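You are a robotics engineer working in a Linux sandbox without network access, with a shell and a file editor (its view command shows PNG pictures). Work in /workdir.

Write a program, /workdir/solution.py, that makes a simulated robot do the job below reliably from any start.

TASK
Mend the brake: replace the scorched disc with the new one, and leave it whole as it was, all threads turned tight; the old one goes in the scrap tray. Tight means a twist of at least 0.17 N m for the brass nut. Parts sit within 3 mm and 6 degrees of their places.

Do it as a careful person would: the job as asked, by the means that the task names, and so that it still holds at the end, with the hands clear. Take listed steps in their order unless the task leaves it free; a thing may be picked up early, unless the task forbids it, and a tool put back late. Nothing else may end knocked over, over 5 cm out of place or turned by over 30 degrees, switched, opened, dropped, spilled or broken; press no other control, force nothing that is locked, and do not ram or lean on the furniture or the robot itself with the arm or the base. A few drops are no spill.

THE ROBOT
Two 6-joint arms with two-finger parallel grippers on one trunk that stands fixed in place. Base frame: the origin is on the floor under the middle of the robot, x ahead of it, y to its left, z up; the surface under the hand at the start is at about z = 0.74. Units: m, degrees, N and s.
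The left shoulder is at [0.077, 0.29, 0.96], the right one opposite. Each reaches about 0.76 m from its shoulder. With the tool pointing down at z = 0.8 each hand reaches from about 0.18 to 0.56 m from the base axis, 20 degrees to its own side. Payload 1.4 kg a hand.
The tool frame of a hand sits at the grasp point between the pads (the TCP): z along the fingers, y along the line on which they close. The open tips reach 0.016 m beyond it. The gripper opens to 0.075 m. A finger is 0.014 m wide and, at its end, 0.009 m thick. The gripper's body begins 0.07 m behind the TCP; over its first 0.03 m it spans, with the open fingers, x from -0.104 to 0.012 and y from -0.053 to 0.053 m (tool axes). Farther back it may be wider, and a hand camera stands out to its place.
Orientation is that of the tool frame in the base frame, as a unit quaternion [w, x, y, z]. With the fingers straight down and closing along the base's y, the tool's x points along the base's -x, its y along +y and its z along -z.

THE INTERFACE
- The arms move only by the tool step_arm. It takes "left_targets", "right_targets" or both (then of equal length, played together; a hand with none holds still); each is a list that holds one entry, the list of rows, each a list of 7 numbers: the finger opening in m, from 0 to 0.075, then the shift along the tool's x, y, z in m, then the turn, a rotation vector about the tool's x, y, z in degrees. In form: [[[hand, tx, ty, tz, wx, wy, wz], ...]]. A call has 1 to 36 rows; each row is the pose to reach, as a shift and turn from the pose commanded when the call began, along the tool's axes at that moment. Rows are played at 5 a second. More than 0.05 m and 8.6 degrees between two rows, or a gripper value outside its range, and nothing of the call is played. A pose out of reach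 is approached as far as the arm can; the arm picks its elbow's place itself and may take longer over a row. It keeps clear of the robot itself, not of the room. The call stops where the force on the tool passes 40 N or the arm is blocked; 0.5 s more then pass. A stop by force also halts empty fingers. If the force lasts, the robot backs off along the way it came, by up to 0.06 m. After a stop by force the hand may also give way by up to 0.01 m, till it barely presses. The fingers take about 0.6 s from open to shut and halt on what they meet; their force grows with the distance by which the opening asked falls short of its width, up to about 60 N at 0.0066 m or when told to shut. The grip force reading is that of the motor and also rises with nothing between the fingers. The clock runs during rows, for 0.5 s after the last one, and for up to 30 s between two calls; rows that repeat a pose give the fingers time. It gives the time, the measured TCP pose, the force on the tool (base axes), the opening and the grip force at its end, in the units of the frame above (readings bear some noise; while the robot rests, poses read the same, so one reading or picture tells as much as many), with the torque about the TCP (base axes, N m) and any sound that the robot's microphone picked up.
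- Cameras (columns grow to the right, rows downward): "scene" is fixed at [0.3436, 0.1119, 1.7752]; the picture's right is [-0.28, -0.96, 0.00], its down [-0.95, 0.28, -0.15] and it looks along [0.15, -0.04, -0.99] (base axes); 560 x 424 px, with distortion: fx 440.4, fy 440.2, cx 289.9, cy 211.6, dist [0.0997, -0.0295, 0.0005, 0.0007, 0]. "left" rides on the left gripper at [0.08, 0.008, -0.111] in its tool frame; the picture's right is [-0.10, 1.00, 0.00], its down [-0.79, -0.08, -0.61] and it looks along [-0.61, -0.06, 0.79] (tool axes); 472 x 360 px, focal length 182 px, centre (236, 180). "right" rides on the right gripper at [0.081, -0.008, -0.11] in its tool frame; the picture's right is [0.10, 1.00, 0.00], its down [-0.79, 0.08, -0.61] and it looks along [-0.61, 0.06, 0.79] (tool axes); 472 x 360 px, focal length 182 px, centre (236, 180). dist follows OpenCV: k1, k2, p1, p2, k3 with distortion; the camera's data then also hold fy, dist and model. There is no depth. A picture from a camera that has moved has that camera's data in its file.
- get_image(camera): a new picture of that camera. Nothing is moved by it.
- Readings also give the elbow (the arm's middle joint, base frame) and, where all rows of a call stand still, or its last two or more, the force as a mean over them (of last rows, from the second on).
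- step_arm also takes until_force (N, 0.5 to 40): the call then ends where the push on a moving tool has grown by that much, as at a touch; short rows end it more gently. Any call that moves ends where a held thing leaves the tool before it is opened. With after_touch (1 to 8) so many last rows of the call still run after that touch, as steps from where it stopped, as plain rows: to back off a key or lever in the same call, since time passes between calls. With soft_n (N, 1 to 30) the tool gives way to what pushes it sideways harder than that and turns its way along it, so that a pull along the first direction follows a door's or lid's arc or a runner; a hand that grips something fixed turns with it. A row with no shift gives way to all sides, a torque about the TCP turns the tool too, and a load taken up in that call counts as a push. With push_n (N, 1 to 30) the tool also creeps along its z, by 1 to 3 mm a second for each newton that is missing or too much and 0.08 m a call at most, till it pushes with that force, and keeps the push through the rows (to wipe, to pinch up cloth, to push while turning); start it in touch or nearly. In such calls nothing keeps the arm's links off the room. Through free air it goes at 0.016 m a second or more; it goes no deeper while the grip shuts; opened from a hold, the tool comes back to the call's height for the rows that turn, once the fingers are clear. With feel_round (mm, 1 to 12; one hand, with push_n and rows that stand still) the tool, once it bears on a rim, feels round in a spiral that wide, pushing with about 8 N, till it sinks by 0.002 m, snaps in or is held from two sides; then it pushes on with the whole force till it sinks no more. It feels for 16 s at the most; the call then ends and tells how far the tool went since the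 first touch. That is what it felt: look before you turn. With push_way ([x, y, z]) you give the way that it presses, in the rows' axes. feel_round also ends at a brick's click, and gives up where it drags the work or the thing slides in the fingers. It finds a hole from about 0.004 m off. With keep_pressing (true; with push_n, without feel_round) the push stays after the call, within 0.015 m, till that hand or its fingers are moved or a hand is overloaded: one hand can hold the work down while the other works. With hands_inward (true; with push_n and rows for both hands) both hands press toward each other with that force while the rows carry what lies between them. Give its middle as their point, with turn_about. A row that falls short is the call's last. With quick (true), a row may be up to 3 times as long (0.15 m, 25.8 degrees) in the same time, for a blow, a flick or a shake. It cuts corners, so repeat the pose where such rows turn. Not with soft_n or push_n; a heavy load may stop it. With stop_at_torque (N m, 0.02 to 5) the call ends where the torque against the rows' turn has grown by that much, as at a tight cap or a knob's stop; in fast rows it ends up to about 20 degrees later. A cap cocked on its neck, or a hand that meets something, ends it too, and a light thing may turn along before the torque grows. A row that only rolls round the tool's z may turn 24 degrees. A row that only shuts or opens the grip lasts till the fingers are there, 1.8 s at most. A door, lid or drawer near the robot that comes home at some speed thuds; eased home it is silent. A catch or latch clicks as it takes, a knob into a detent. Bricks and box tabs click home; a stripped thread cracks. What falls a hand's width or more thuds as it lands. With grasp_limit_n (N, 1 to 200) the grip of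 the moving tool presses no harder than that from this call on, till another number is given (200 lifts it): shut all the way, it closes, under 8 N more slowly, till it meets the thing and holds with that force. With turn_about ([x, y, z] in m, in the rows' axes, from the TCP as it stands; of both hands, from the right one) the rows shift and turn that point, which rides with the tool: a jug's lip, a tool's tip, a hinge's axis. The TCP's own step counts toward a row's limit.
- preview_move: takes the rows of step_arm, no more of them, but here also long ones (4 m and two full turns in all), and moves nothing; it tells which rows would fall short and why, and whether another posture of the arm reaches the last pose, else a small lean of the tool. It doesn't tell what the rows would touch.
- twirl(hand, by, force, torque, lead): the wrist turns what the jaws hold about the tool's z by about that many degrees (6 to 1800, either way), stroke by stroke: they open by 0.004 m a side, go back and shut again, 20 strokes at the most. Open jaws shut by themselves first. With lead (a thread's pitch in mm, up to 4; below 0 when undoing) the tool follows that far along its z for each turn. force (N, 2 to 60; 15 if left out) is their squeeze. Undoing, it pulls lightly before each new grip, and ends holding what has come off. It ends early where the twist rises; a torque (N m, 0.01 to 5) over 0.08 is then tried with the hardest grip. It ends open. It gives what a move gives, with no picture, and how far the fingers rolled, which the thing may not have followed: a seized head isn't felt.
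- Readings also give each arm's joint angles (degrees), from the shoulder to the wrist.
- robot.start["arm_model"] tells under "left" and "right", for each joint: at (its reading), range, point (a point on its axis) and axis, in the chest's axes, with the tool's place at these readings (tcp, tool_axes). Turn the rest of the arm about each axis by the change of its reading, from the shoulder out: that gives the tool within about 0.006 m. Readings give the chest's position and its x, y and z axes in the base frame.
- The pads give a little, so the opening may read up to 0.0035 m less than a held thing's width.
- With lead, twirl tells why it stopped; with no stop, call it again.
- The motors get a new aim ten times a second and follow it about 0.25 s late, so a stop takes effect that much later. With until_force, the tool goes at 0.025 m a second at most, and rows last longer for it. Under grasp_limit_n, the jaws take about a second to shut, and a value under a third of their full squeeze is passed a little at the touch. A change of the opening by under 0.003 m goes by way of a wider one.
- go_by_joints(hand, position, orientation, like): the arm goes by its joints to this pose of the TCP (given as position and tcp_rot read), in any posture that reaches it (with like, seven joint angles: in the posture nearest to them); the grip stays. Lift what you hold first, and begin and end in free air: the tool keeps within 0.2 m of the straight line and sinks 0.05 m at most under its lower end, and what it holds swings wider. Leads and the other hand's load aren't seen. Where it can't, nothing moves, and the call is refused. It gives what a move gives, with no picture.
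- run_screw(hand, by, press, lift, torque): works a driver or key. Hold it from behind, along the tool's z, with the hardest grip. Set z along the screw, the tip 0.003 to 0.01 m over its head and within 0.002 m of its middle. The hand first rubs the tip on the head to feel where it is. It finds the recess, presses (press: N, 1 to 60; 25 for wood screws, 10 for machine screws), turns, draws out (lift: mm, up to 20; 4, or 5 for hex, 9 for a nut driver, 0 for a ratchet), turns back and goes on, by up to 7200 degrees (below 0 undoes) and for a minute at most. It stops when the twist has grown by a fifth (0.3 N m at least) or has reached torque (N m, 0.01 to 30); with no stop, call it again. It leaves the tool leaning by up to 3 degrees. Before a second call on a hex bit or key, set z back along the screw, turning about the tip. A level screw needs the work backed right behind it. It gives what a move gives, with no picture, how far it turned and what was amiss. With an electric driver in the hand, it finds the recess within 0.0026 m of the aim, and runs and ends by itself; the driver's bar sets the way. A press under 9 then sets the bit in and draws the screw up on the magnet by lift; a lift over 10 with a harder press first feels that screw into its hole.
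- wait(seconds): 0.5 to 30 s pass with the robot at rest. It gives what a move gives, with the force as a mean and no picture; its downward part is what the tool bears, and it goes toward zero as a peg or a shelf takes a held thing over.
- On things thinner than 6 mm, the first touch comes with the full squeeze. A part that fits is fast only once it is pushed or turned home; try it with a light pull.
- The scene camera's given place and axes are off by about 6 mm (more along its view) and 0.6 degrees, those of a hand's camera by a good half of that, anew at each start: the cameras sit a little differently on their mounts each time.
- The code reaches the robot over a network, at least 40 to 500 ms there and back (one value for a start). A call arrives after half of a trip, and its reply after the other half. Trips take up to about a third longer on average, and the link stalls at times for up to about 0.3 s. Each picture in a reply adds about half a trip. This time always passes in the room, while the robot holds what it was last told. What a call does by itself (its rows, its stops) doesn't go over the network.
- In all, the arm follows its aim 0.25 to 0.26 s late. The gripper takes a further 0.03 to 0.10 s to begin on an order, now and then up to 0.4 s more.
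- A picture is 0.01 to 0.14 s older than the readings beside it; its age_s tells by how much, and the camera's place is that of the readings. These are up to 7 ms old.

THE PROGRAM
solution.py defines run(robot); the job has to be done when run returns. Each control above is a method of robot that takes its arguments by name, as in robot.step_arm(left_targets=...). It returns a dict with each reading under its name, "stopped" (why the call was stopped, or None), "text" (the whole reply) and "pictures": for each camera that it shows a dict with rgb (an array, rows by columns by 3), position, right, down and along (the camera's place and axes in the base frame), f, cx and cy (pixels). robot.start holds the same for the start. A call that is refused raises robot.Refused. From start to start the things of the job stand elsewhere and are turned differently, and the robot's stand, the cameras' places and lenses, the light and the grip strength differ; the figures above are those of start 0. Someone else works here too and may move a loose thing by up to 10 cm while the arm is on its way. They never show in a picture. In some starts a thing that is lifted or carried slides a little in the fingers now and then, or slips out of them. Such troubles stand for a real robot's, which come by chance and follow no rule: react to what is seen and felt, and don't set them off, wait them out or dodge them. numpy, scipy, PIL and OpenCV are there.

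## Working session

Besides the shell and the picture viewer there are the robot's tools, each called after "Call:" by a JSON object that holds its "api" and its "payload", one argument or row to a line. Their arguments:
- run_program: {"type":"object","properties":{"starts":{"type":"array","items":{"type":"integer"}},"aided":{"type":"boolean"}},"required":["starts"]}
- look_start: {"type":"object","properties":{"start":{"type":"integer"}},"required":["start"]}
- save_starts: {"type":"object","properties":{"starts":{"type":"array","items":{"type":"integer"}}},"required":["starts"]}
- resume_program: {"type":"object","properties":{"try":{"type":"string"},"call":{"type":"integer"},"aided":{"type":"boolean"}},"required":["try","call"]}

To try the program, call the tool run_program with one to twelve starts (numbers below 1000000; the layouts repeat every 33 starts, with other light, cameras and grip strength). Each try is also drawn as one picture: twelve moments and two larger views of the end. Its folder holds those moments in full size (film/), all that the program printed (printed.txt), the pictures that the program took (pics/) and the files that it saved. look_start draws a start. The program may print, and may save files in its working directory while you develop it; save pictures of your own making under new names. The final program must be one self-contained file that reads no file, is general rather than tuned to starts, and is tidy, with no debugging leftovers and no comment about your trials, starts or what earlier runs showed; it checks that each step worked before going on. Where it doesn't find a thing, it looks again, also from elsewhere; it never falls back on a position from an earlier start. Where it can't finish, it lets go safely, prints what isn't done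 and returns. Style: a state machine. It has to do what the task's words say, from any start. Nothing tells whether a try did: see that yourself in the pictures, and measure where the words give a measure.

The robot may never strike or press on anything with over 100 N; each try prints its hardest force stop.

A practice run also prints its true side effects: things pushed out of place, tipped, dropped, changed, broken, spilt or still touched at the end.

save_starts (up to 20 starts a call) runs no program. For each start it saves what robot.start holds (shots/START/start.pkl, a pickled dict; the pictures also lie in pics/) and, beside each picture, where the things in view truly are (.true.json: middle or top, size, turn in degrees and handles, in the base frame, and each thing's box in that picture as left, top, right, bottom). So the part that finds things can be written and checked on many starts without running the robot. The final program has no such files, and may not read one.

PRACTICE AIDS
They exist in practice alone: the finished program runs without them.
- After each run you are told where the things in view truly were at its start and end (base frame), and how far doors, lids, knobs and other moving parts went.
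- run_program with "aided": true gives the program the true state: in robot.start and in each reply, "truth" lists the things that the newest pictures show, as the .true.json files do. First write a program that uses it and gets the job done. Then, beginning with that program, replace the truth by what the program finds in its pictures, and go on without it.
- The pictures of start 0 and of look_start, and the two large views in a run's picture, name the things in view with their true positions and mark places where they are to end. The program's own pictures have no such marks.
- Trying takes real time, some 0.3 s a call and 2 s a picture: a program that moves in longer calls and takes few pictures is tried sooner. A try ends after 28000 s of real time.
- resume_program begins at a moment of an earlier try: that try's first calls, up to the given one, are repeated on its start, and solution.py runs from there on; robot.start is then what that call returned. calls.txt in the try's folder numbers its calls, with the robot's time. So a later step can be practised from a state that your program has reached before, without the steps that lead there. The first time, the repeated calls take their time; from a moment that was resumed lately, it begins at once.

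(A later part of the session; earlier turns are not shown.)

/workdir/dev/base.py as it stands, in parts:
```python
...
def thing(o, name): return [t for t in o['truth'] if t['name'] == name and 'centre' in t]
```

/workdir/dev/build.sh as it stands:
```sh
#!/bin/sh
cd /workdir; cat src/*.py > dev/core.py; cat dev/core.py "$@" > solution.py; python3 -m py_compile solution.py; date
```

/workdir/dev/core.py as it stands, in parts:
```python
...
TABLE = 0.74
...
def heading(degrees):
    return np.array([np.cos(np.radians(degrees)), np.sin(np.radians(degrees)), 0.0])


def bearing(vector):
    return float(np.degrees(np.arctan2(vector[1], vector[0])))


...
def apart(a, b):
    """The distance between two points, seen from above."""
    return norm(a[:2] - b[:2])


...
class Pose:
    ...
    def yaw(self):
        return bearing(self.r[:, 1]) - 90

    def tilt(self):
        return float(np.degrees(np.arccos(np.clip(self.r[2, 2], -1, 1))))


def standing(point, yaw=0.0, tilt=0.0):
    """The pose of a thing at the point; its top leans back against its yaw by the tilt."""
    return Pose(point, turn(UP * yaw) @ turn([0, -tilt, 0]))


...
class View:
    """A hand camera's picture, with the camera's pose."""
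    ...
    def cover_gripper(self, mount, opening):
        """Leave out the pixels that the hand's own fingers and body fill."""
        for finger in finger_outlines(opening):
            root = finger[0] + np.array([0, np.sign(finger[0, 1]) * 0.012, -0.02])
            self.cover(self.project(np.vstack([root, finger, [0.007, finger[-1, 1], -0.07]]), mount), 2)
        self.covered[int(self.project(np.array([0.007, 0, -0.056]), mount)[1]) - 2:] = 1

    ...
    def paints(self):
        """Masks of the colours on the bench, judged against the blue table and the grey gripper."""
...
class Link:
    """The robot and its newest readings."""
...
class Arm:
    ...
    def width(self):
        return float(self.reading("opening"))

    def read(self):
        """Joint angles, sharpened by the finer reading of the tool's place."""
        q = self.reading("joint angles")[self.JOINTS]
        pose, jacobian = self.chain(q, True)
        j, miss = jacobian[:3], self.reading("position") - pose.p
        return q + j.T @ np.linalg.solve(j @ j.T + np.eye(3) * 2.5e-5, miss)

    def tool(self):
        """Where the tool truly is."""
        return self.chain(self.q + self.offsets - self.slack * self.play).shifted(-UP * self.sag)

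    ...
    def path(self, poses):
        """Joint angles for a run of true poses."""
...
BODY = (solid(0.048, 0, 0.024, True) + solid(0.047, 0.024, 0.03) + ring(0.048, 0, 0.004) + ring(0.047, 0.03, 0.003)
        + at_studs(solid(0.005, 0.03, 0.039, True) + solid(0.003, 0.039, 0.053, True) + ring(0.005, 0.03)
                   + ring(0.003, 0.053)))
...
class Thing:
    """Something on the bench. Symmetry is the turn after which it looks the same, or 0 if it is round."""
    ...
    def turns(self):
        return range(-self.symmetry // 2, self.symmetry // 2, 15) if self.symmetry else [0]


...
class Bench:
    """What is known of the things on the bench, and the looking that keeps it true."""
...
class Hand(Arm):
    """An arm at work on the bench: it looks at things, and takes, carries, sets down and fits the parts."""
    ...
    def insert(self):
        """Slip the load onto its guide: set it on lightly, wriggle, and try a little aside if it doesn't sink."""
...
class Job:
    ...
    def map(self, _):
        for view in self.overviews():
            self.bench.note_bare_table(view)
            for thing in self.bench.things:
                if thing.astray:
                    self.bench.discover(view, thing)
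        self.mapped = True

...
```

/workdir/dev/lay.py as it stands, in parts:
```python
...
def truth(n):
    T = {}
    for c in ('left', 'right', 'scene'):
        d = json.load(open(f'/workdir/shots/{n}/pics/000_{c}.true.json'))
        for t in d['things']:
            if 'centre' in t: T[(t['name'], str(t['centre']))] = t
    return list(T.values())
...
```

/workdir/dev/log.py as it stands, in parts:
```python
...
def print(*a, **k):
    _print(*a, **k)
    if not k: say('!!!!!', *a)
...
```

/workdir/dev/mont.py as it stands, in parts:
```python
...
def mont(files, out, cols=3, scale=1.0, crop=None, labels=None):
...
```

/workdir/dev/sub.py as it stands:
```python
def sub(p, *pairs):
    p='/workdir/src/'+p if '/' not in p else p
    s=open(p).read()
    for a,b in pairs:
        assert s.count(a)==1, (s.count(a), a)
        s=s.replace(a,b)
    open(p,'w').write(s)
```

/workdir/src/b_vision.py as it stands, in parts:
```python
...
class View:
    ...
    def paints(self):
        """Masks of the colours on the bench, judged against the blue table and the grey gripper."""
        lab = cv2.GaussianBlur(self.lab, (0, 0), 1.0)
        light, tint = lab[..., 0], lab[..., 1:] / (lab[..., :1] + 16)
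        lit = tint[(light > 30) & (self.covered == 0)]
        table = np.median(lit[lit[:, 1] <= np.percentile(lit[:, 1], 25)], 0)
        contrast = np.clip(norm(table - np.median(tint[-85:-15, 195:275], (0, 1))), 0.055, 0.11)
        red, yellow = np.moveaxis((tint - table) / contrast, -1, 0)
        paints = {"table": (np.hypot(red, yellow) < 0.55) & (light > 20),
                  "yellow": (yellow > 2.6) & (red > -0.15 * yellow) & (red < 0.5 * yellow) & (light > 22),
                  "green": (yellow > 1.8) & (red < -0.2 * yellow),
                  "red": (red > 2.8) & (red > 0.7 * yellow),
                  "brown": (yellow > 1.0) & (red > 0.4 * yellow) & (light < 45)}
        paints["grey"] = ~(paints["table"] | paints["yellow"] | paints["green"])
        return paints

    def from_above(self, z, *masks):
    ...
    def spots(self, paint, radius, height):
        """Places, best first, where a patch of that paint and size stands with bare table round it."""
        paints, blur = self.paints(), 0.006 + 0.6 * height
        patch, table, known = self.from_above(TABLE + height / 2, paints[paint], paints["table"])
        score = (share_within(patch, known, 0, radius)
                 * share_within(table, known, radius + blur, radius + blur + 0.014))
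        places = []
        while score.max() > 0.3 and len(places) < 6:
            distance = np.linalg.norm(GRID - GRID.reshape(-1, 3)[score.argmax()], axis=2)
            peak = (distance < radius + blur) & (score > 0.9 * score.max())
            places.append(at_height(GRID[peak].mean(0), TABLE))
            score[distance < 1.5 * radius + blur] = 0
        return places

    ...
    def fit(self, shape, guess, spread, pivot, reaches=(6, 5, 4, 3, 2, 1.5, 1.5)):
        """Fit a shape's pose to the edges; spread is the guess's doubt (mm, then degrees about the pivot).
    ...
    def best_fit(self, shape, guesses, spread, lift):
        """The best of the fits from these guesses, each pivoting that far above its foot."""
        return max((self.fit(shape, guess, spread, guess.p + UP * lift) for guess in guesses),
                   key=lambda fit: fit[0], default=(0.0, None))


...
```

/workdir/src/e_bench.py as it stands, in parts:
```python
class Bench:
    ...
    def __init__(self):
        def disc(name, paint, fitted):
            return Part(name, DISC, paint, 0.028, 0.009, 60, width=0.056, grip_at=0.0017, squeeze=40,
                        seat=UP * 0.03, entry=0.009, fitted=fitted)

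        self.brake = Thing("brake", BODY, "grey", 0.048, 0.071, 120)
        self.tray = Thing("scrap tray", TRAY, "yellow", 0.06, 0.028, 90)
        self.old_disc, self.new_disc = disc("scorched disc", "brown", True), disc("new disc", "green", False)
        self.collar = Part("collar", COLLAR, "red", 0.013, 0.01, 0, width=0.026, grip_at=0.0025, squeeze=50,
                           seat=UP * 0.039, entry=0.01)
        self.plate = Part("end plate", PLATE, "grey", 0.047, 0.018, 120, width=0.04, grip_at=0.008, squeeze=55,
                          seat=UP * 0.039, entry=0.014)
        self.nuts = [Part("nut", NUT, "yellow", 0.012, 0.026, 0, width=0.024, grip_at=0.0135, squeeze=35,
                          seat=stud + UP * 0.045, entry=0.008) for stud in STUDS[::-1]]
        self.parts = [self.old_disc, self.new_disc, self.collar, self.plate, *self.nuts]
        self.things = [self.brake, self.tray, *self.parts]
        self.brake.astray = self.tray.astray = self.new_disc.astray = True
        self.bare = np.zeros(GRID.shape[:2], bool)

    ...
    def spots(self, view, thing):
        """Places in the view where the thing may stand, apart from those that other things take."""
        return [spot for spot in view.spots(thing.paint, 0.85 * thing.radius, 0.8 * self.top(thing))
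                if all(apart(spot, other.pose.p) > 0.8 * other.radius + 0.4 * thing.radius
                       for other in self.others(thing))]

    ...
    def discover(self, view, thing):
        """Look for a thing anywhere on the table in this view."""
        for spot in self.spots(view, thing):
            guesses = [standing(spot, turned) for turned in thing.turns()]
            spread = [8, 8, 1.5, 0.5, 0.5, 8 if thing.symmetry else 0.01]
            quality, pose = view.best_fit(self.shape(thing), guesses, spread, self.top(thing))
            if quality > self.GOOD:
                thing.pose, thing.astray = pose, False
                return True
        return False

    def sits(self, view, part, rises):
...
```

View /workdir/pics/m.png

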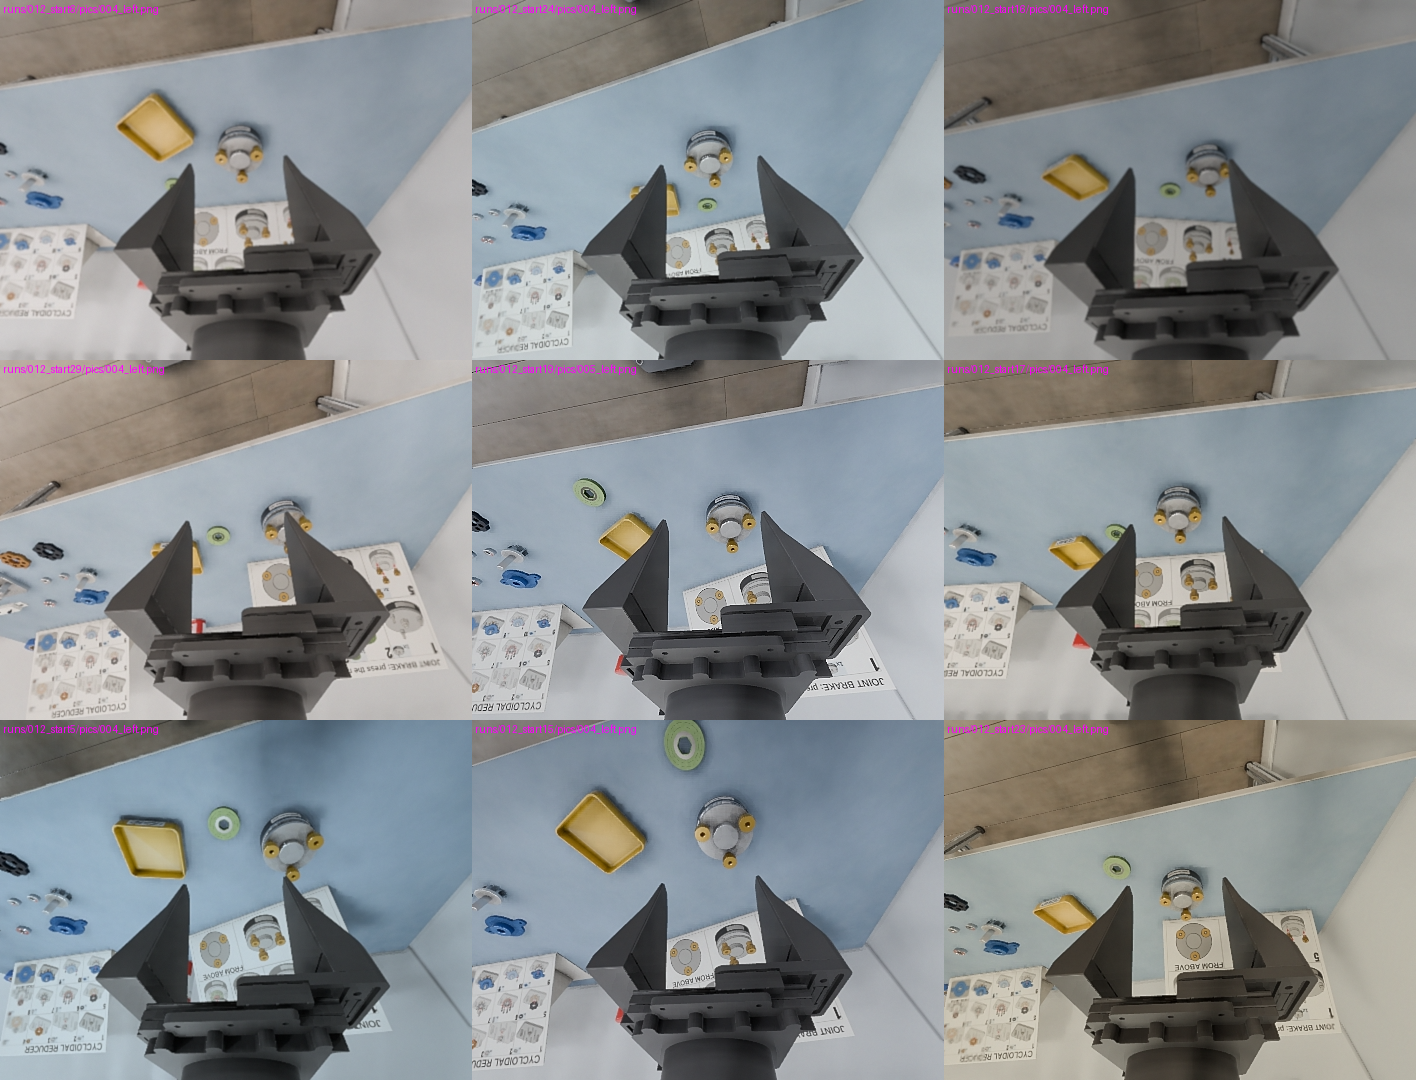

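```bash
cd /workdir && grep -v truth runs/012_start15/dev.txt | cut -c1-170 | sed -n 1,24p; grep -v truth runs/012_start26/dev.txt | cut -c1-170 | sed -n 12,22p
cat > dev/views.py <<'E'
import sys, pickle, glob; sys.path.insert(0,'/workdir/dev')
from core import *
def views(run, side='left', cal=None):
    """Views of a logged run, with uncalibrated (or given) arm."""
    L = pickle.load(open(f'/workdir/runs/{run}/log.pkl','rb'))
    class R: start = L[0][2]
    link = Link(R); A = Hand(link, side, Bench())
    if cal is not None: A.offsets, A.sag = cal
    for i, (name, kw, o) in enumerate(L):
        if 'left_position' in o: link.readings = o; A.q = A.read()
        if name == 'get_image' and kw['camera'] == side:
            v = View(o['pictures'][side], A.tool() @ A.mount); v.cover_gripper(A.mount, A.width()); v.rgb = o['pictures'][side]['rgb']; v.truth = o.get('truth'); v.tool = A.tool(); v.i = i
            yield v
def true(v, name):
    return [t for t in v.truth if t['name'] == name and 'centre' in t]
E
dev/build.sh; cat > /tmp/t.py <<'E'
import sys; sys.path.insert(0,'/workdir/dev')
from views import *; from mont import mont
ims=[]
for n in (6,24,16,29,19,17,5,15,23):
    v=next(views(f'012_start{n}')); P=v.paints()
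    l=cv2.GaussianBlur(v.lab,(0,0),1.0); g=np.sqrt(sum(cv2.Sobel(l,cv2.CV_32F,*d)**2 for d in ((1,0),(0,1))).sum(2))/8
    rel=g/(l[...,0]+16)
    im=np.zeros_like(v.rgb); im[P['table']]=(0,0,200); im[P['yellow']]=(255,255,0); im[P['green']]=(0,255,0); im[P['grey']]=(128,128,128); im[(rel>.012)]//=2; im[(rel>.012),0]+=120
    ims.append(im[:280])
mont(ims,'/workdir/pics/m.png',cols=3)
E
python3 /tmp/t.py
```

```text
-1 ===== calibrate brake real 1
1 rest<use t 5.9 r [ 224.3 -415.5  978.2] y-35 [ 0.6 -0.8 -2.8  0.2  0.4 -0.4] F [-2.5, 1.6, -2.3] Mz -0.07 op 0.0752 0.0 
2 overviews<calibrate t 9.7 l [365.6 129.5 976.7] y-5 [-2.2 -0.7 -0.2  0.   0.4 -0. ] F [-5.1, 2.2, -2.5] Mz -0.04 op 0.0747 0.1 
4 calibrate_on<<genexpr> t 13.6 l [420.6 152.6 911.9] y-22 [ 0.5  2.2 -1.4  0.4  0.1  0.1] F [-0.4, 0.0, 1.8] Mz 0.04 op 0.0747 0.0 
6 calibrate_on<<genexpr> t 21.9 l [491.7 514.3 917.3] y27 [ -5.1 -18.3   4.   -1.9   1.6  -1.1] F [-9.3, -9.1, -0.7] Mz -0.11 op 0.0747 0.0 
8 overviews<calibrate t 29.2 l [337.3 279.9 976.7] y5 [-2.1 -0.   0.5 -0.2  0.2  0.3] F [4.8, 0.1, 1.5] Mz -0.02 op 0.075 0.0 
10 calibrate_on<<genexpr> t 34.6 l [552.9 279.1 914.1] y-3 [ 2.  -0.8  0.8  0.2 -0.  -0.4] F [-8.5, -0.3, -2.6] Mz 0.08 op 0.075 0.0 
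12 calibrate_on<<genexpr> t 42.8 l [425.6 151.4 910. ] y-22 [-0.9 -3.2 -3.3 -0.   0.1 -0.3] F [4.8, -1.7, 1.1] Mz -0.04 op 0.075 0.0 
14 overviews<calibrate t 49.1 l [272.  119.9 976.5] y-20 [ 1.5  0.1  0.3  0.2 -0.   0.1] F [1.2, -0.3, -2.5] Mz -0.02 op 0.075 0.0 
16 calibrate_on<<genexpr> t 53.5 l [419.9 149.7 913.6] y-23 [ 2.7  0.9  0.2  0.1 -0.2 -0.2] F [-5.0, 1.8, -0.7] Mz 0.06 op 0.075 0.1 
18    >> step_arm left hand out of reach, approached as far as the arm can: row 11 (row 11: the arm would meet the robot's body; short by 0.019 m and 1.0 degrees)
18 !!!!! calibrate: the left arm was stopped: out of reach
19 withdraw<recover t 61.2 l [234.2 238.4 915. ] y-18 [-0.5  0.2 -0.1  0.   0.1  0. ] F [2.4, -1.4, 0.9] Mz -0.05 op 0.075 0.0 
19 ===== calibrate brake real 99
20 overviews<calibrate t 65.1 l [364.7 136.1 972.5] y-4 [-3.1  5.9 -4.3  0.4  1.2  0.8] F [-4.3, 2.3, -3.0] Mz -0.03 op 0.075 0.1 
22 calibrate_on<<genexpr> t 68.9 l [417.3 152.5 913.3] y-23 [-2.8  2.1 -0.   0.2 -0.3 -0.3] F [-0.7, -0.7, 1.2] Mz 0.07 op 0.075 0.1 
24 calibrate_on<<genexpr> t 77.3 l [483.1 513.  919.7] y28 [-10.8 -28.9   6.4  -3.4   3.2  -1.6] F [-10.4, -10.9, 1.0] Mz -0.12 op 0.0741 0.0 
26 overviews<calibrate t 84.4 l [338.1 279.3 975.6] y5 [-1.3 -0.7 -0.7 -0.3 -0.1  0.3] F [3.5, 0.0, 1.1] Mz -0.02 op 0.075 0.0 
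28 calibrate_on<<genexpr> t 89.5 l [552.2 281.7 915.6] y-2 [ 1.6  0.1  2.3  0.3 -0.1 -0.2] F [-4.0, -0.8, -1.5] Mz 0.07 op 0.075 0.1 
30 calibrate_on<<genexpr> t 96.1 l [425.8 152.5 910.3] y-22 [-0.8 -1.9 -3.   0.2  0.7  0. ] F [5.7, -1.4, 0.5] Mz -0.05 op 0.075 0.1 
32 overviews<calibrate t 102.2 l [269.3 122.1 977. ] y-20 [-1.2  2.3  0.7  0.2  0.3  0.1] F [-0.1, 1.6, -1.6] Mz -0.04 op 0.075 0.1 
34 calibrate_on<<genexpr> t 106.7 l [417.1 151.8 913.4] y-23 [-1.5  1.6  0.1  0.3  0.  -0.1] F [-6.3, 1.8, -1.0] Mz 0.08 op 0.075 0.0 
36    >> step_arm left hand out of reach, approached as far as the arm can: row 11 (row 11: the arm would meet the robot's body; short by 0.025 m and 1.0 degrees)
36 !!!!! calibrate: the left arm was stopped: out of reach
18 !!!!! calibrate: the left arm was stopped: out of reach
19 withdraw<recover t 56.0 l [246.4 316.1 914.3] y6 [-1.3  0.4 -0.6 -0.1  0.2 -0.6] F [3.4, -0.7, 1.1] Mz 0.05 op 0.075 0.0 
19 ===== calibrate brake real 88
20 overviews<calibrate t 60.1 l [355.4 128.9 972.3] y-6 [-12.3  -1.2  -4.6  -0.5   1.4  -0.8] F [-5.1, 2.9, -2.9] Mz -0.03 op 0.075 0.0 
22 calibrate_on<<genexpr> t 63.6 l [446.2 149.4 907.7] y-21 [-13.6  -3.   -5.6  -0.4   0.9  -0.9] F [-5.0, 0.7, -1.7] Mz 0.03 op 0.075 0.1 
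24 calibrate_on<<genexpr> t 70.8 l [ 230.4 -140.   915.5] y-68 [-17.8  -1.2   2.2  -0.8   0.9  -0.9] F [-2.7, 7.1, -2.5] Mz 0.02 op 0.075 0.1 
26 overviews<calibrate t 79.2 l [329.9 277.8 970.9] y4 [-9.6 -2.2 -5.4 -0.8  1.4 -0.9] F [-3.6, -1.3, -2.2] Mz 0.03 op 0.075 0.0 
28 calibrate_on<<genexpr> t 83.6 l [462.1 153.9 914.4] y-20 [-0.  -0.6  1.1  0.  -0.4 -0. ] F [-5.6, 3.0, -1.7] Mz 0.06 op 0.075 0.1 
30 calibrate_on<<genexpr> t 90.3 l [252.2 -10.8 911.9] y-59 [ 0.8  2.6 -1.4  0.3 -0.3 -0.3] F [-1.6, 2.9, -0.1] Mz -0.06 op 0.075 0.0 
32 overviews<calibrate t 95.8 l [271.4 122.4 975.2] y-20 [ 0.9  2.6 -1.   0.2 -0.3  0.1] F [0.0, -0.1, -1.9] Mz -0.05 op 0.075 0.1 
34 calibrate_on<<genexpr> t 100.0 l [443.4 157.  913.3] y-21 [-0.7  1.9  0.  -0.1 -0.1  0.1] F [-5.8, 1.4, -0.9] Mz 0.04 op 0.075 0.0 
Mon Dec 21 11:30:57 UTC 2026
```

View /workdir/pics/m.png

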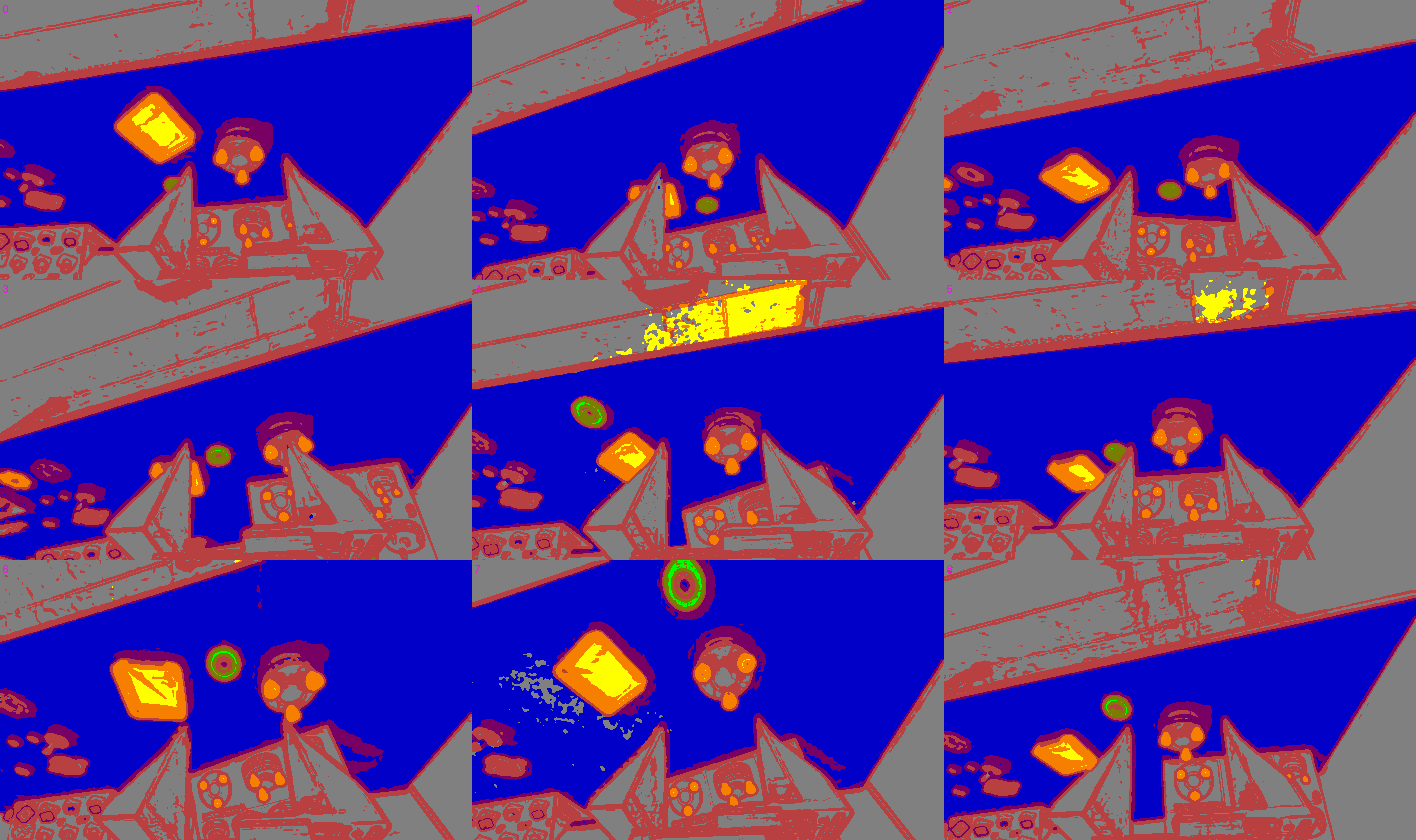

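```bash
cd /workdir && python3 - <<'E'
import sys; sys.path.insert(0,'/workdir/dev')
from sub import sub
sub('b_vision.py', ('''        paints = {"table": (np.hypot(red, yellow) < 0.55) & (light > 20),
                  "yellow": (yellow > 2.6) & (red > -0.15 * yellow) & (red < 0.5 * yellow) & (light > 22),
                  "green": (yellow > 1.8) & (red < -0.2 * yellow),
                  "red": (red > 2.8) & (red > 0.7 * yellow),
                  "brown": (yellow > 1.0) & (red > 0.4 * yellow) & (light < 45)}
        paints["grey"] = ~(paints["table"] | paints["yellow"] | paints["green"])
        return paints
''','''        blue = (np.hypot(red, yellow) < 0.65) & (light > 20)
        busy = np.sqrt((np.square(np.gradient(lab, axis=(0, 1)))).sum((0, 3))) / (light + 16)
        plain = blue & (busy < 0.011 + 2 * np.median(busy[blue]))
        return {"table": plain, "any": ~plain,
                "yellow": (yellow > 2.6) & (red > -0.15 * yellow) & (red < 0.5 * yellow) & (light > 22),
                "green": (yellow > 1.8) & (red < -0.2 * yellow),
                "red": (red > 2.8) & (red > 0.7 * yellow)}
'''), ("while score.max() > 0.3 and len(places) < 6:", "while score.max() > 0.33 and len(places) < 5:"))
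sub('e_bench.py', ('Thing("brake", BODY, "grey"','Thing("brake", BODY, "any"'),('PLATE, "grey"','PLATE, "any"'),('"scorched disc", "brown"','"scorched disc", "any"'),
('''        for spot in self.spots(view, thing):
            guesses = [standing(spot, turned) for turned in thing.turns()]
            spread = [8, 8, 1.5, 0.5, 0.5, 8 if thing.symmetry else 0.01]
            quality, pose = view.best_fit(self.shape(thing), guesses, spread, self.top(thing))
            if quality > self.GOOD:
                thing.pose, thing.astray = pose, False
                return True
        return False
''','''        quality, pose = max((self.rough_fit(view, thing, spot) for spot in self.spots(view, thing)),
                            key=lambda fit: fit[0], default=(0.0, None))
        if quality > self.GOOD:
            ray = pose.p - view.pose.p
            thing.pose, thing.astray = standing(pose.p + ray * (TABLE - pose.p[2]) / ray[2], pose.yaw()), False
        return quality > self.GOOD

    def rough_fit(self, view, thing, spot):
        """Fit a thing that stands somewhere near the spot, with little trust in the camera's pose."""
        shape, top, spread = self.shape(thing), self.top(thing), [8, 8, 8, 2.5, 2.5, 8 if thing.symmetry else 0.01]
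        ahead = 0.15 * thing.radius * heading(bearing(spot - view.pose.p))
        guesses = [standing(spot + way * ahead, turned) for way in (-1, 0, 1) for turned in thing.turns()]
        return view.best_fit(shape, [view.best_fit(shape, guesses, spread, top)[1]], spread, top)
'''))
E
dev/build.sh; cat > dev/t_disc.py <<'E'
import sys, time; sys.path.insert(0,'/workdir/dev')
from views import *; from lay import truth
for n in map(int, sys.argv[1:]):
    T={t['name']:np.array(t['centre']) for t in truth(n)}; seen=set()
    for v in views(f'012_start{n}'):
        key=tuple(np.round(v.tool.p[:2]/.03)) if v.tool.p[2]>.95 else None
        if v.tool.p[2]<.95 or any(apart(v.tool.p,np.array(k))<.03 for k in seen): continue
        seen.add(tuple(v.tool.p)); s=f'{n} {v.i}'; t0=time.time()
        for name,attr in (('brake body','brake'),('scrap tray','tray'),('new disc','new_disc')):
            b=Bench(); th=getattr(b,attr); s+=' | '+attr[:4]
            for sp in b.spots(v,th):
                q,p=b.rough_fit(v,th,sp); d=apart(sp,T[name])
                s+=' %s%.2f'%('*' if d<.06 else '',q)+('(%d,%d,z%d,t%.0f)'%(d*1000,apart(p.p,T[name])*1000,p.p[2]*1000-740,p.tilt()) if d<.06 else '')
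        print(s,'%.0fs'%(time.time()-t0),flush=True)
E
export OMP_NUM_THREADS=1; (python3 dev/t_disc.py 6 23 24 16 29 13 > /tmp/m0.txt 2>&1 & python3 dev/t_disc.py 15 31 19 17 5 26 > /tmp/m1.txt 2>&1; wait); cat /tmp/m0.txt /tmp/m1.txt
```

```text
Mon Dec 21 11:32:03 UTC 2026
6 3 | brak 0.14 0.22 *0.49(13,6,z-11,t1) 0.13 0.09 | tray *0.61(9,10,z-14,t3) | new_ *0.80(29,21,z-2,t2) 10s
23 3 | brak 0.30 *0.68(7,10,z-3,t2) 0.24 0.08 0.19 | tray *0.60(13,11,z3,t2) 0.25 | new_ *0.89(9,9,z-1,t2) 9s
23 23 | brak *0.63(23,3,z0,t5) 0.33 0.11 0.22 0.11 | tray 0.34 *0.45(19,21,z-5,t1) | new_ *0.86(13,11,z0,t2) 11s
23 25 | brak *0.74(20,14,z-9,t2) 0.10 0.25 0.07 0.00 | tray | new_ *0.86(10,10,z-1,t0) 8s
23 27 | brak *0.71(14,12,z-4,t2) 0.23 0.00 0.16 0.18 | tray 0.62 *0.42(24,6,z-3,t4) | new_ *0.89(12,12,z0,t2) 9s
24 3 | brak *0.61(5,4,z-3,t3) 0.00 0.15 0.05 0.13 | tray *0.45(54,48,z-3,t4) | new_ *0.73(10,13,z-5,t2) 8s
16 3 | brak *0.39(25,5,z-18,t1) 0.18 0.04 0.13 0.04 | tray *0.27(25,35,z-20,t2) | new_ *0.65(15,0,z-18,t1) 11s
16 36 | brak *0.23(44,25,z-2,t2) 0.15 0.20 0.02 0.00 | tray *0.56(15,26,z-23,t3) 0.44 | new_ *0.79(22,14,z-4,t2) 11s
16 42 | brak 0.26 0.05 0.19 0.09 0.08 | tray *0.39(42,37,z-3,t1) | new_ *0.60(21,5,z-17,t2) 9s
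16 48 | brak *0.33(21,17,z-20,t5) 0.18 0.28 0.13 0.07 | tray *0.27(24,20,z-5,t3) | new_ *0.63(15,1,z-17,t1) 13s
29 3 | brak *0.58(13,8,z-5,t4) 0.00 0.24 0.08 0.12 | tray 0.20 | new_ *0.81(14,16,z1,t4) 12s
29 9 | brak *0.44(21,16,z6,t5) 0.29 0.00 0.18 0.13 | tray 0.26 | new_ *0.81(27,30,z4,t4) 10s
29 15 | brak *0.20(48,38,z-1,t2) 0.23 0.00 0.09 0.23 | tray | new_ *0.74(5,7,z0,t3) 10s
29 21 | brak *0.59(34,15,z-12,t3) 0.23 0.17 0.23 0.11 | tray 0.60 | new_ *0.77(8,10,z-4,t3) 11s
13 3 | brak 0.22 *0.54(6,5,z-9,t2) 0.04 0.07 0.15 | tray *0.70(41,18,z-10,t2) 0.33 | new_ *0.80(9,7,z-7,t2) 12s
13 23 | brak 0.23 *0.28(29,17,z6,t5) 0.20 0.02 0.11 | tray *0.59(56,41,z-14,t10) *0.46(43,21,z-5,t3) 0.11 | new_ *0.87(6,6,z-2,t2) 12s
13 25 | brak 0.24 0.11 *0.00(42,29,z0,t2) 0.16 | tray *0.66(23,0,z-5,t9) | new_ *0.79(20,7,z-9,t1) 8s
13 27 | brak *0.57(17,6,z-12,t2) 0.20 0.22 0.09 0.25 | tray *0.74(22,14,z-15,t2) 0.30 *0.12(54,48,z3,t3) | new_ *0.79(15,11,z-8,t2) 12s
15 3 | brak *0.68(18,15,z0,t3) 0.21 0.23 0.05 0.15 | tray *0.64(38,20,z4,t2) | new_ *0.84(19,19,z-2,t2) 10s
15 9 | brak *0.66(19,16,z2,t3) 0.22 0.31 0.09 0.04 | tray *0.66(37,22,z0,t2) | new_ *0.87(19,17,z-4,t3) 10s
15 15 | brak *0.66(8,13,z0,t4) 0.29 0.34 0.17 0.19 | tray *0.66(6,14,z7,t11) | new_ *0.81(16,16,z-1,t3) 8s
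31 3 | brak 0.36 *0.70(6,8,z0,t2) 0.11 0.24 0.14 | tray *0.63(38,21,z-8,t1) | new_ *0.85(17,14,z1,t2) 9s
31 21 | brak *0.37(23,14,z-6,t2) 0.00 0.18 0.11 0.02 | tray *0.71(55,52,z-18,t11) | new_ *0.90(14,17,z-1,t2) 9s
31 23 | brak *0.57(19,5,z-12,t2) 0.26 0.06 0.09 0.14 | tray *0.49(15,13,z1,t6) | new_ 8s
31 25 | brak *0.69(6,10,z-2,t2) 0.23 0.15 0.23 0.10 | tray *0.59(24,22,z-10,t3) 0.15 | new_ *0.92(18,21,z-1,t1) 9s
19 3 | brak *0.72(21,25,z9,t5) 0.19 0.25 0.06 0.10 | tray 0.65 *0.60(29,3,z10,t4) 0.59 | new_ *0.91(22,15,z3,t4) 11s
19 9 | brak *0.41(20,13,z-11,t4) 0.32 0.23 0.10 0.10 | tray *0.49(45,43,z-4,t3) *0.57(43,27,z2,t6) | new_ *0.90(6,1,z-7,t4) 13s
19 15 | brak 0.23 *0.74(37,39,z3,t7) 0.28 0.00 0.10 | tray *0.42(13,17,z6,t0) | new_ 8s
19 21 | brak *0.73(30,35,z9,t5) 0.20 0.15 0.20 0.20 | tray 0.62 0.45 *0.60(16,17,z10,t4) | new_ *0.91(33,28,z10,t5) 0.28 13s
17 3 | brak 0.18 *0.64(14,4,z-10,t2) 0.22 0.23 0.09 | tray *0.57(48,31,z-12,t5) | new_ *0.77(31,24,z-5,t2) 12s
5 3 | brak *0.57(13,4,z-3,t2) 0.22 0.18 0.21 0.23 | tray *0.63(18,16,z-17,t3) | new_ *0.85(3,3,z-1,t1) 11s
26 3 | brak *0.58(5,15,z-4,t3) 0.22 0.14 0.10 0.19 | tray *0.45(43,42,z-26,t1) | new_ *0.73(16,18,z-6,t3) 10s
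26 9 | brak *0.27(13,5,z-2,t3) 0.10 0.13 0.03 0.03 | tray 0.63 | new_ 14s
26 15 | brak *0.61(22,14,z-13,t3) 0.27 0.00 0.12 0.04 | tray *0.67(3,21,z-10,t5) | new_ *0.64(20,11,z-6,t0) 8s
26 55 | brak *0.30(10,14,z-8,t3) 0.23 0.23 0.19 0.13 | tray *0.63(25,22,z-9,t5) | new_ *0.70(21,19,z-11,t2) 10s
```

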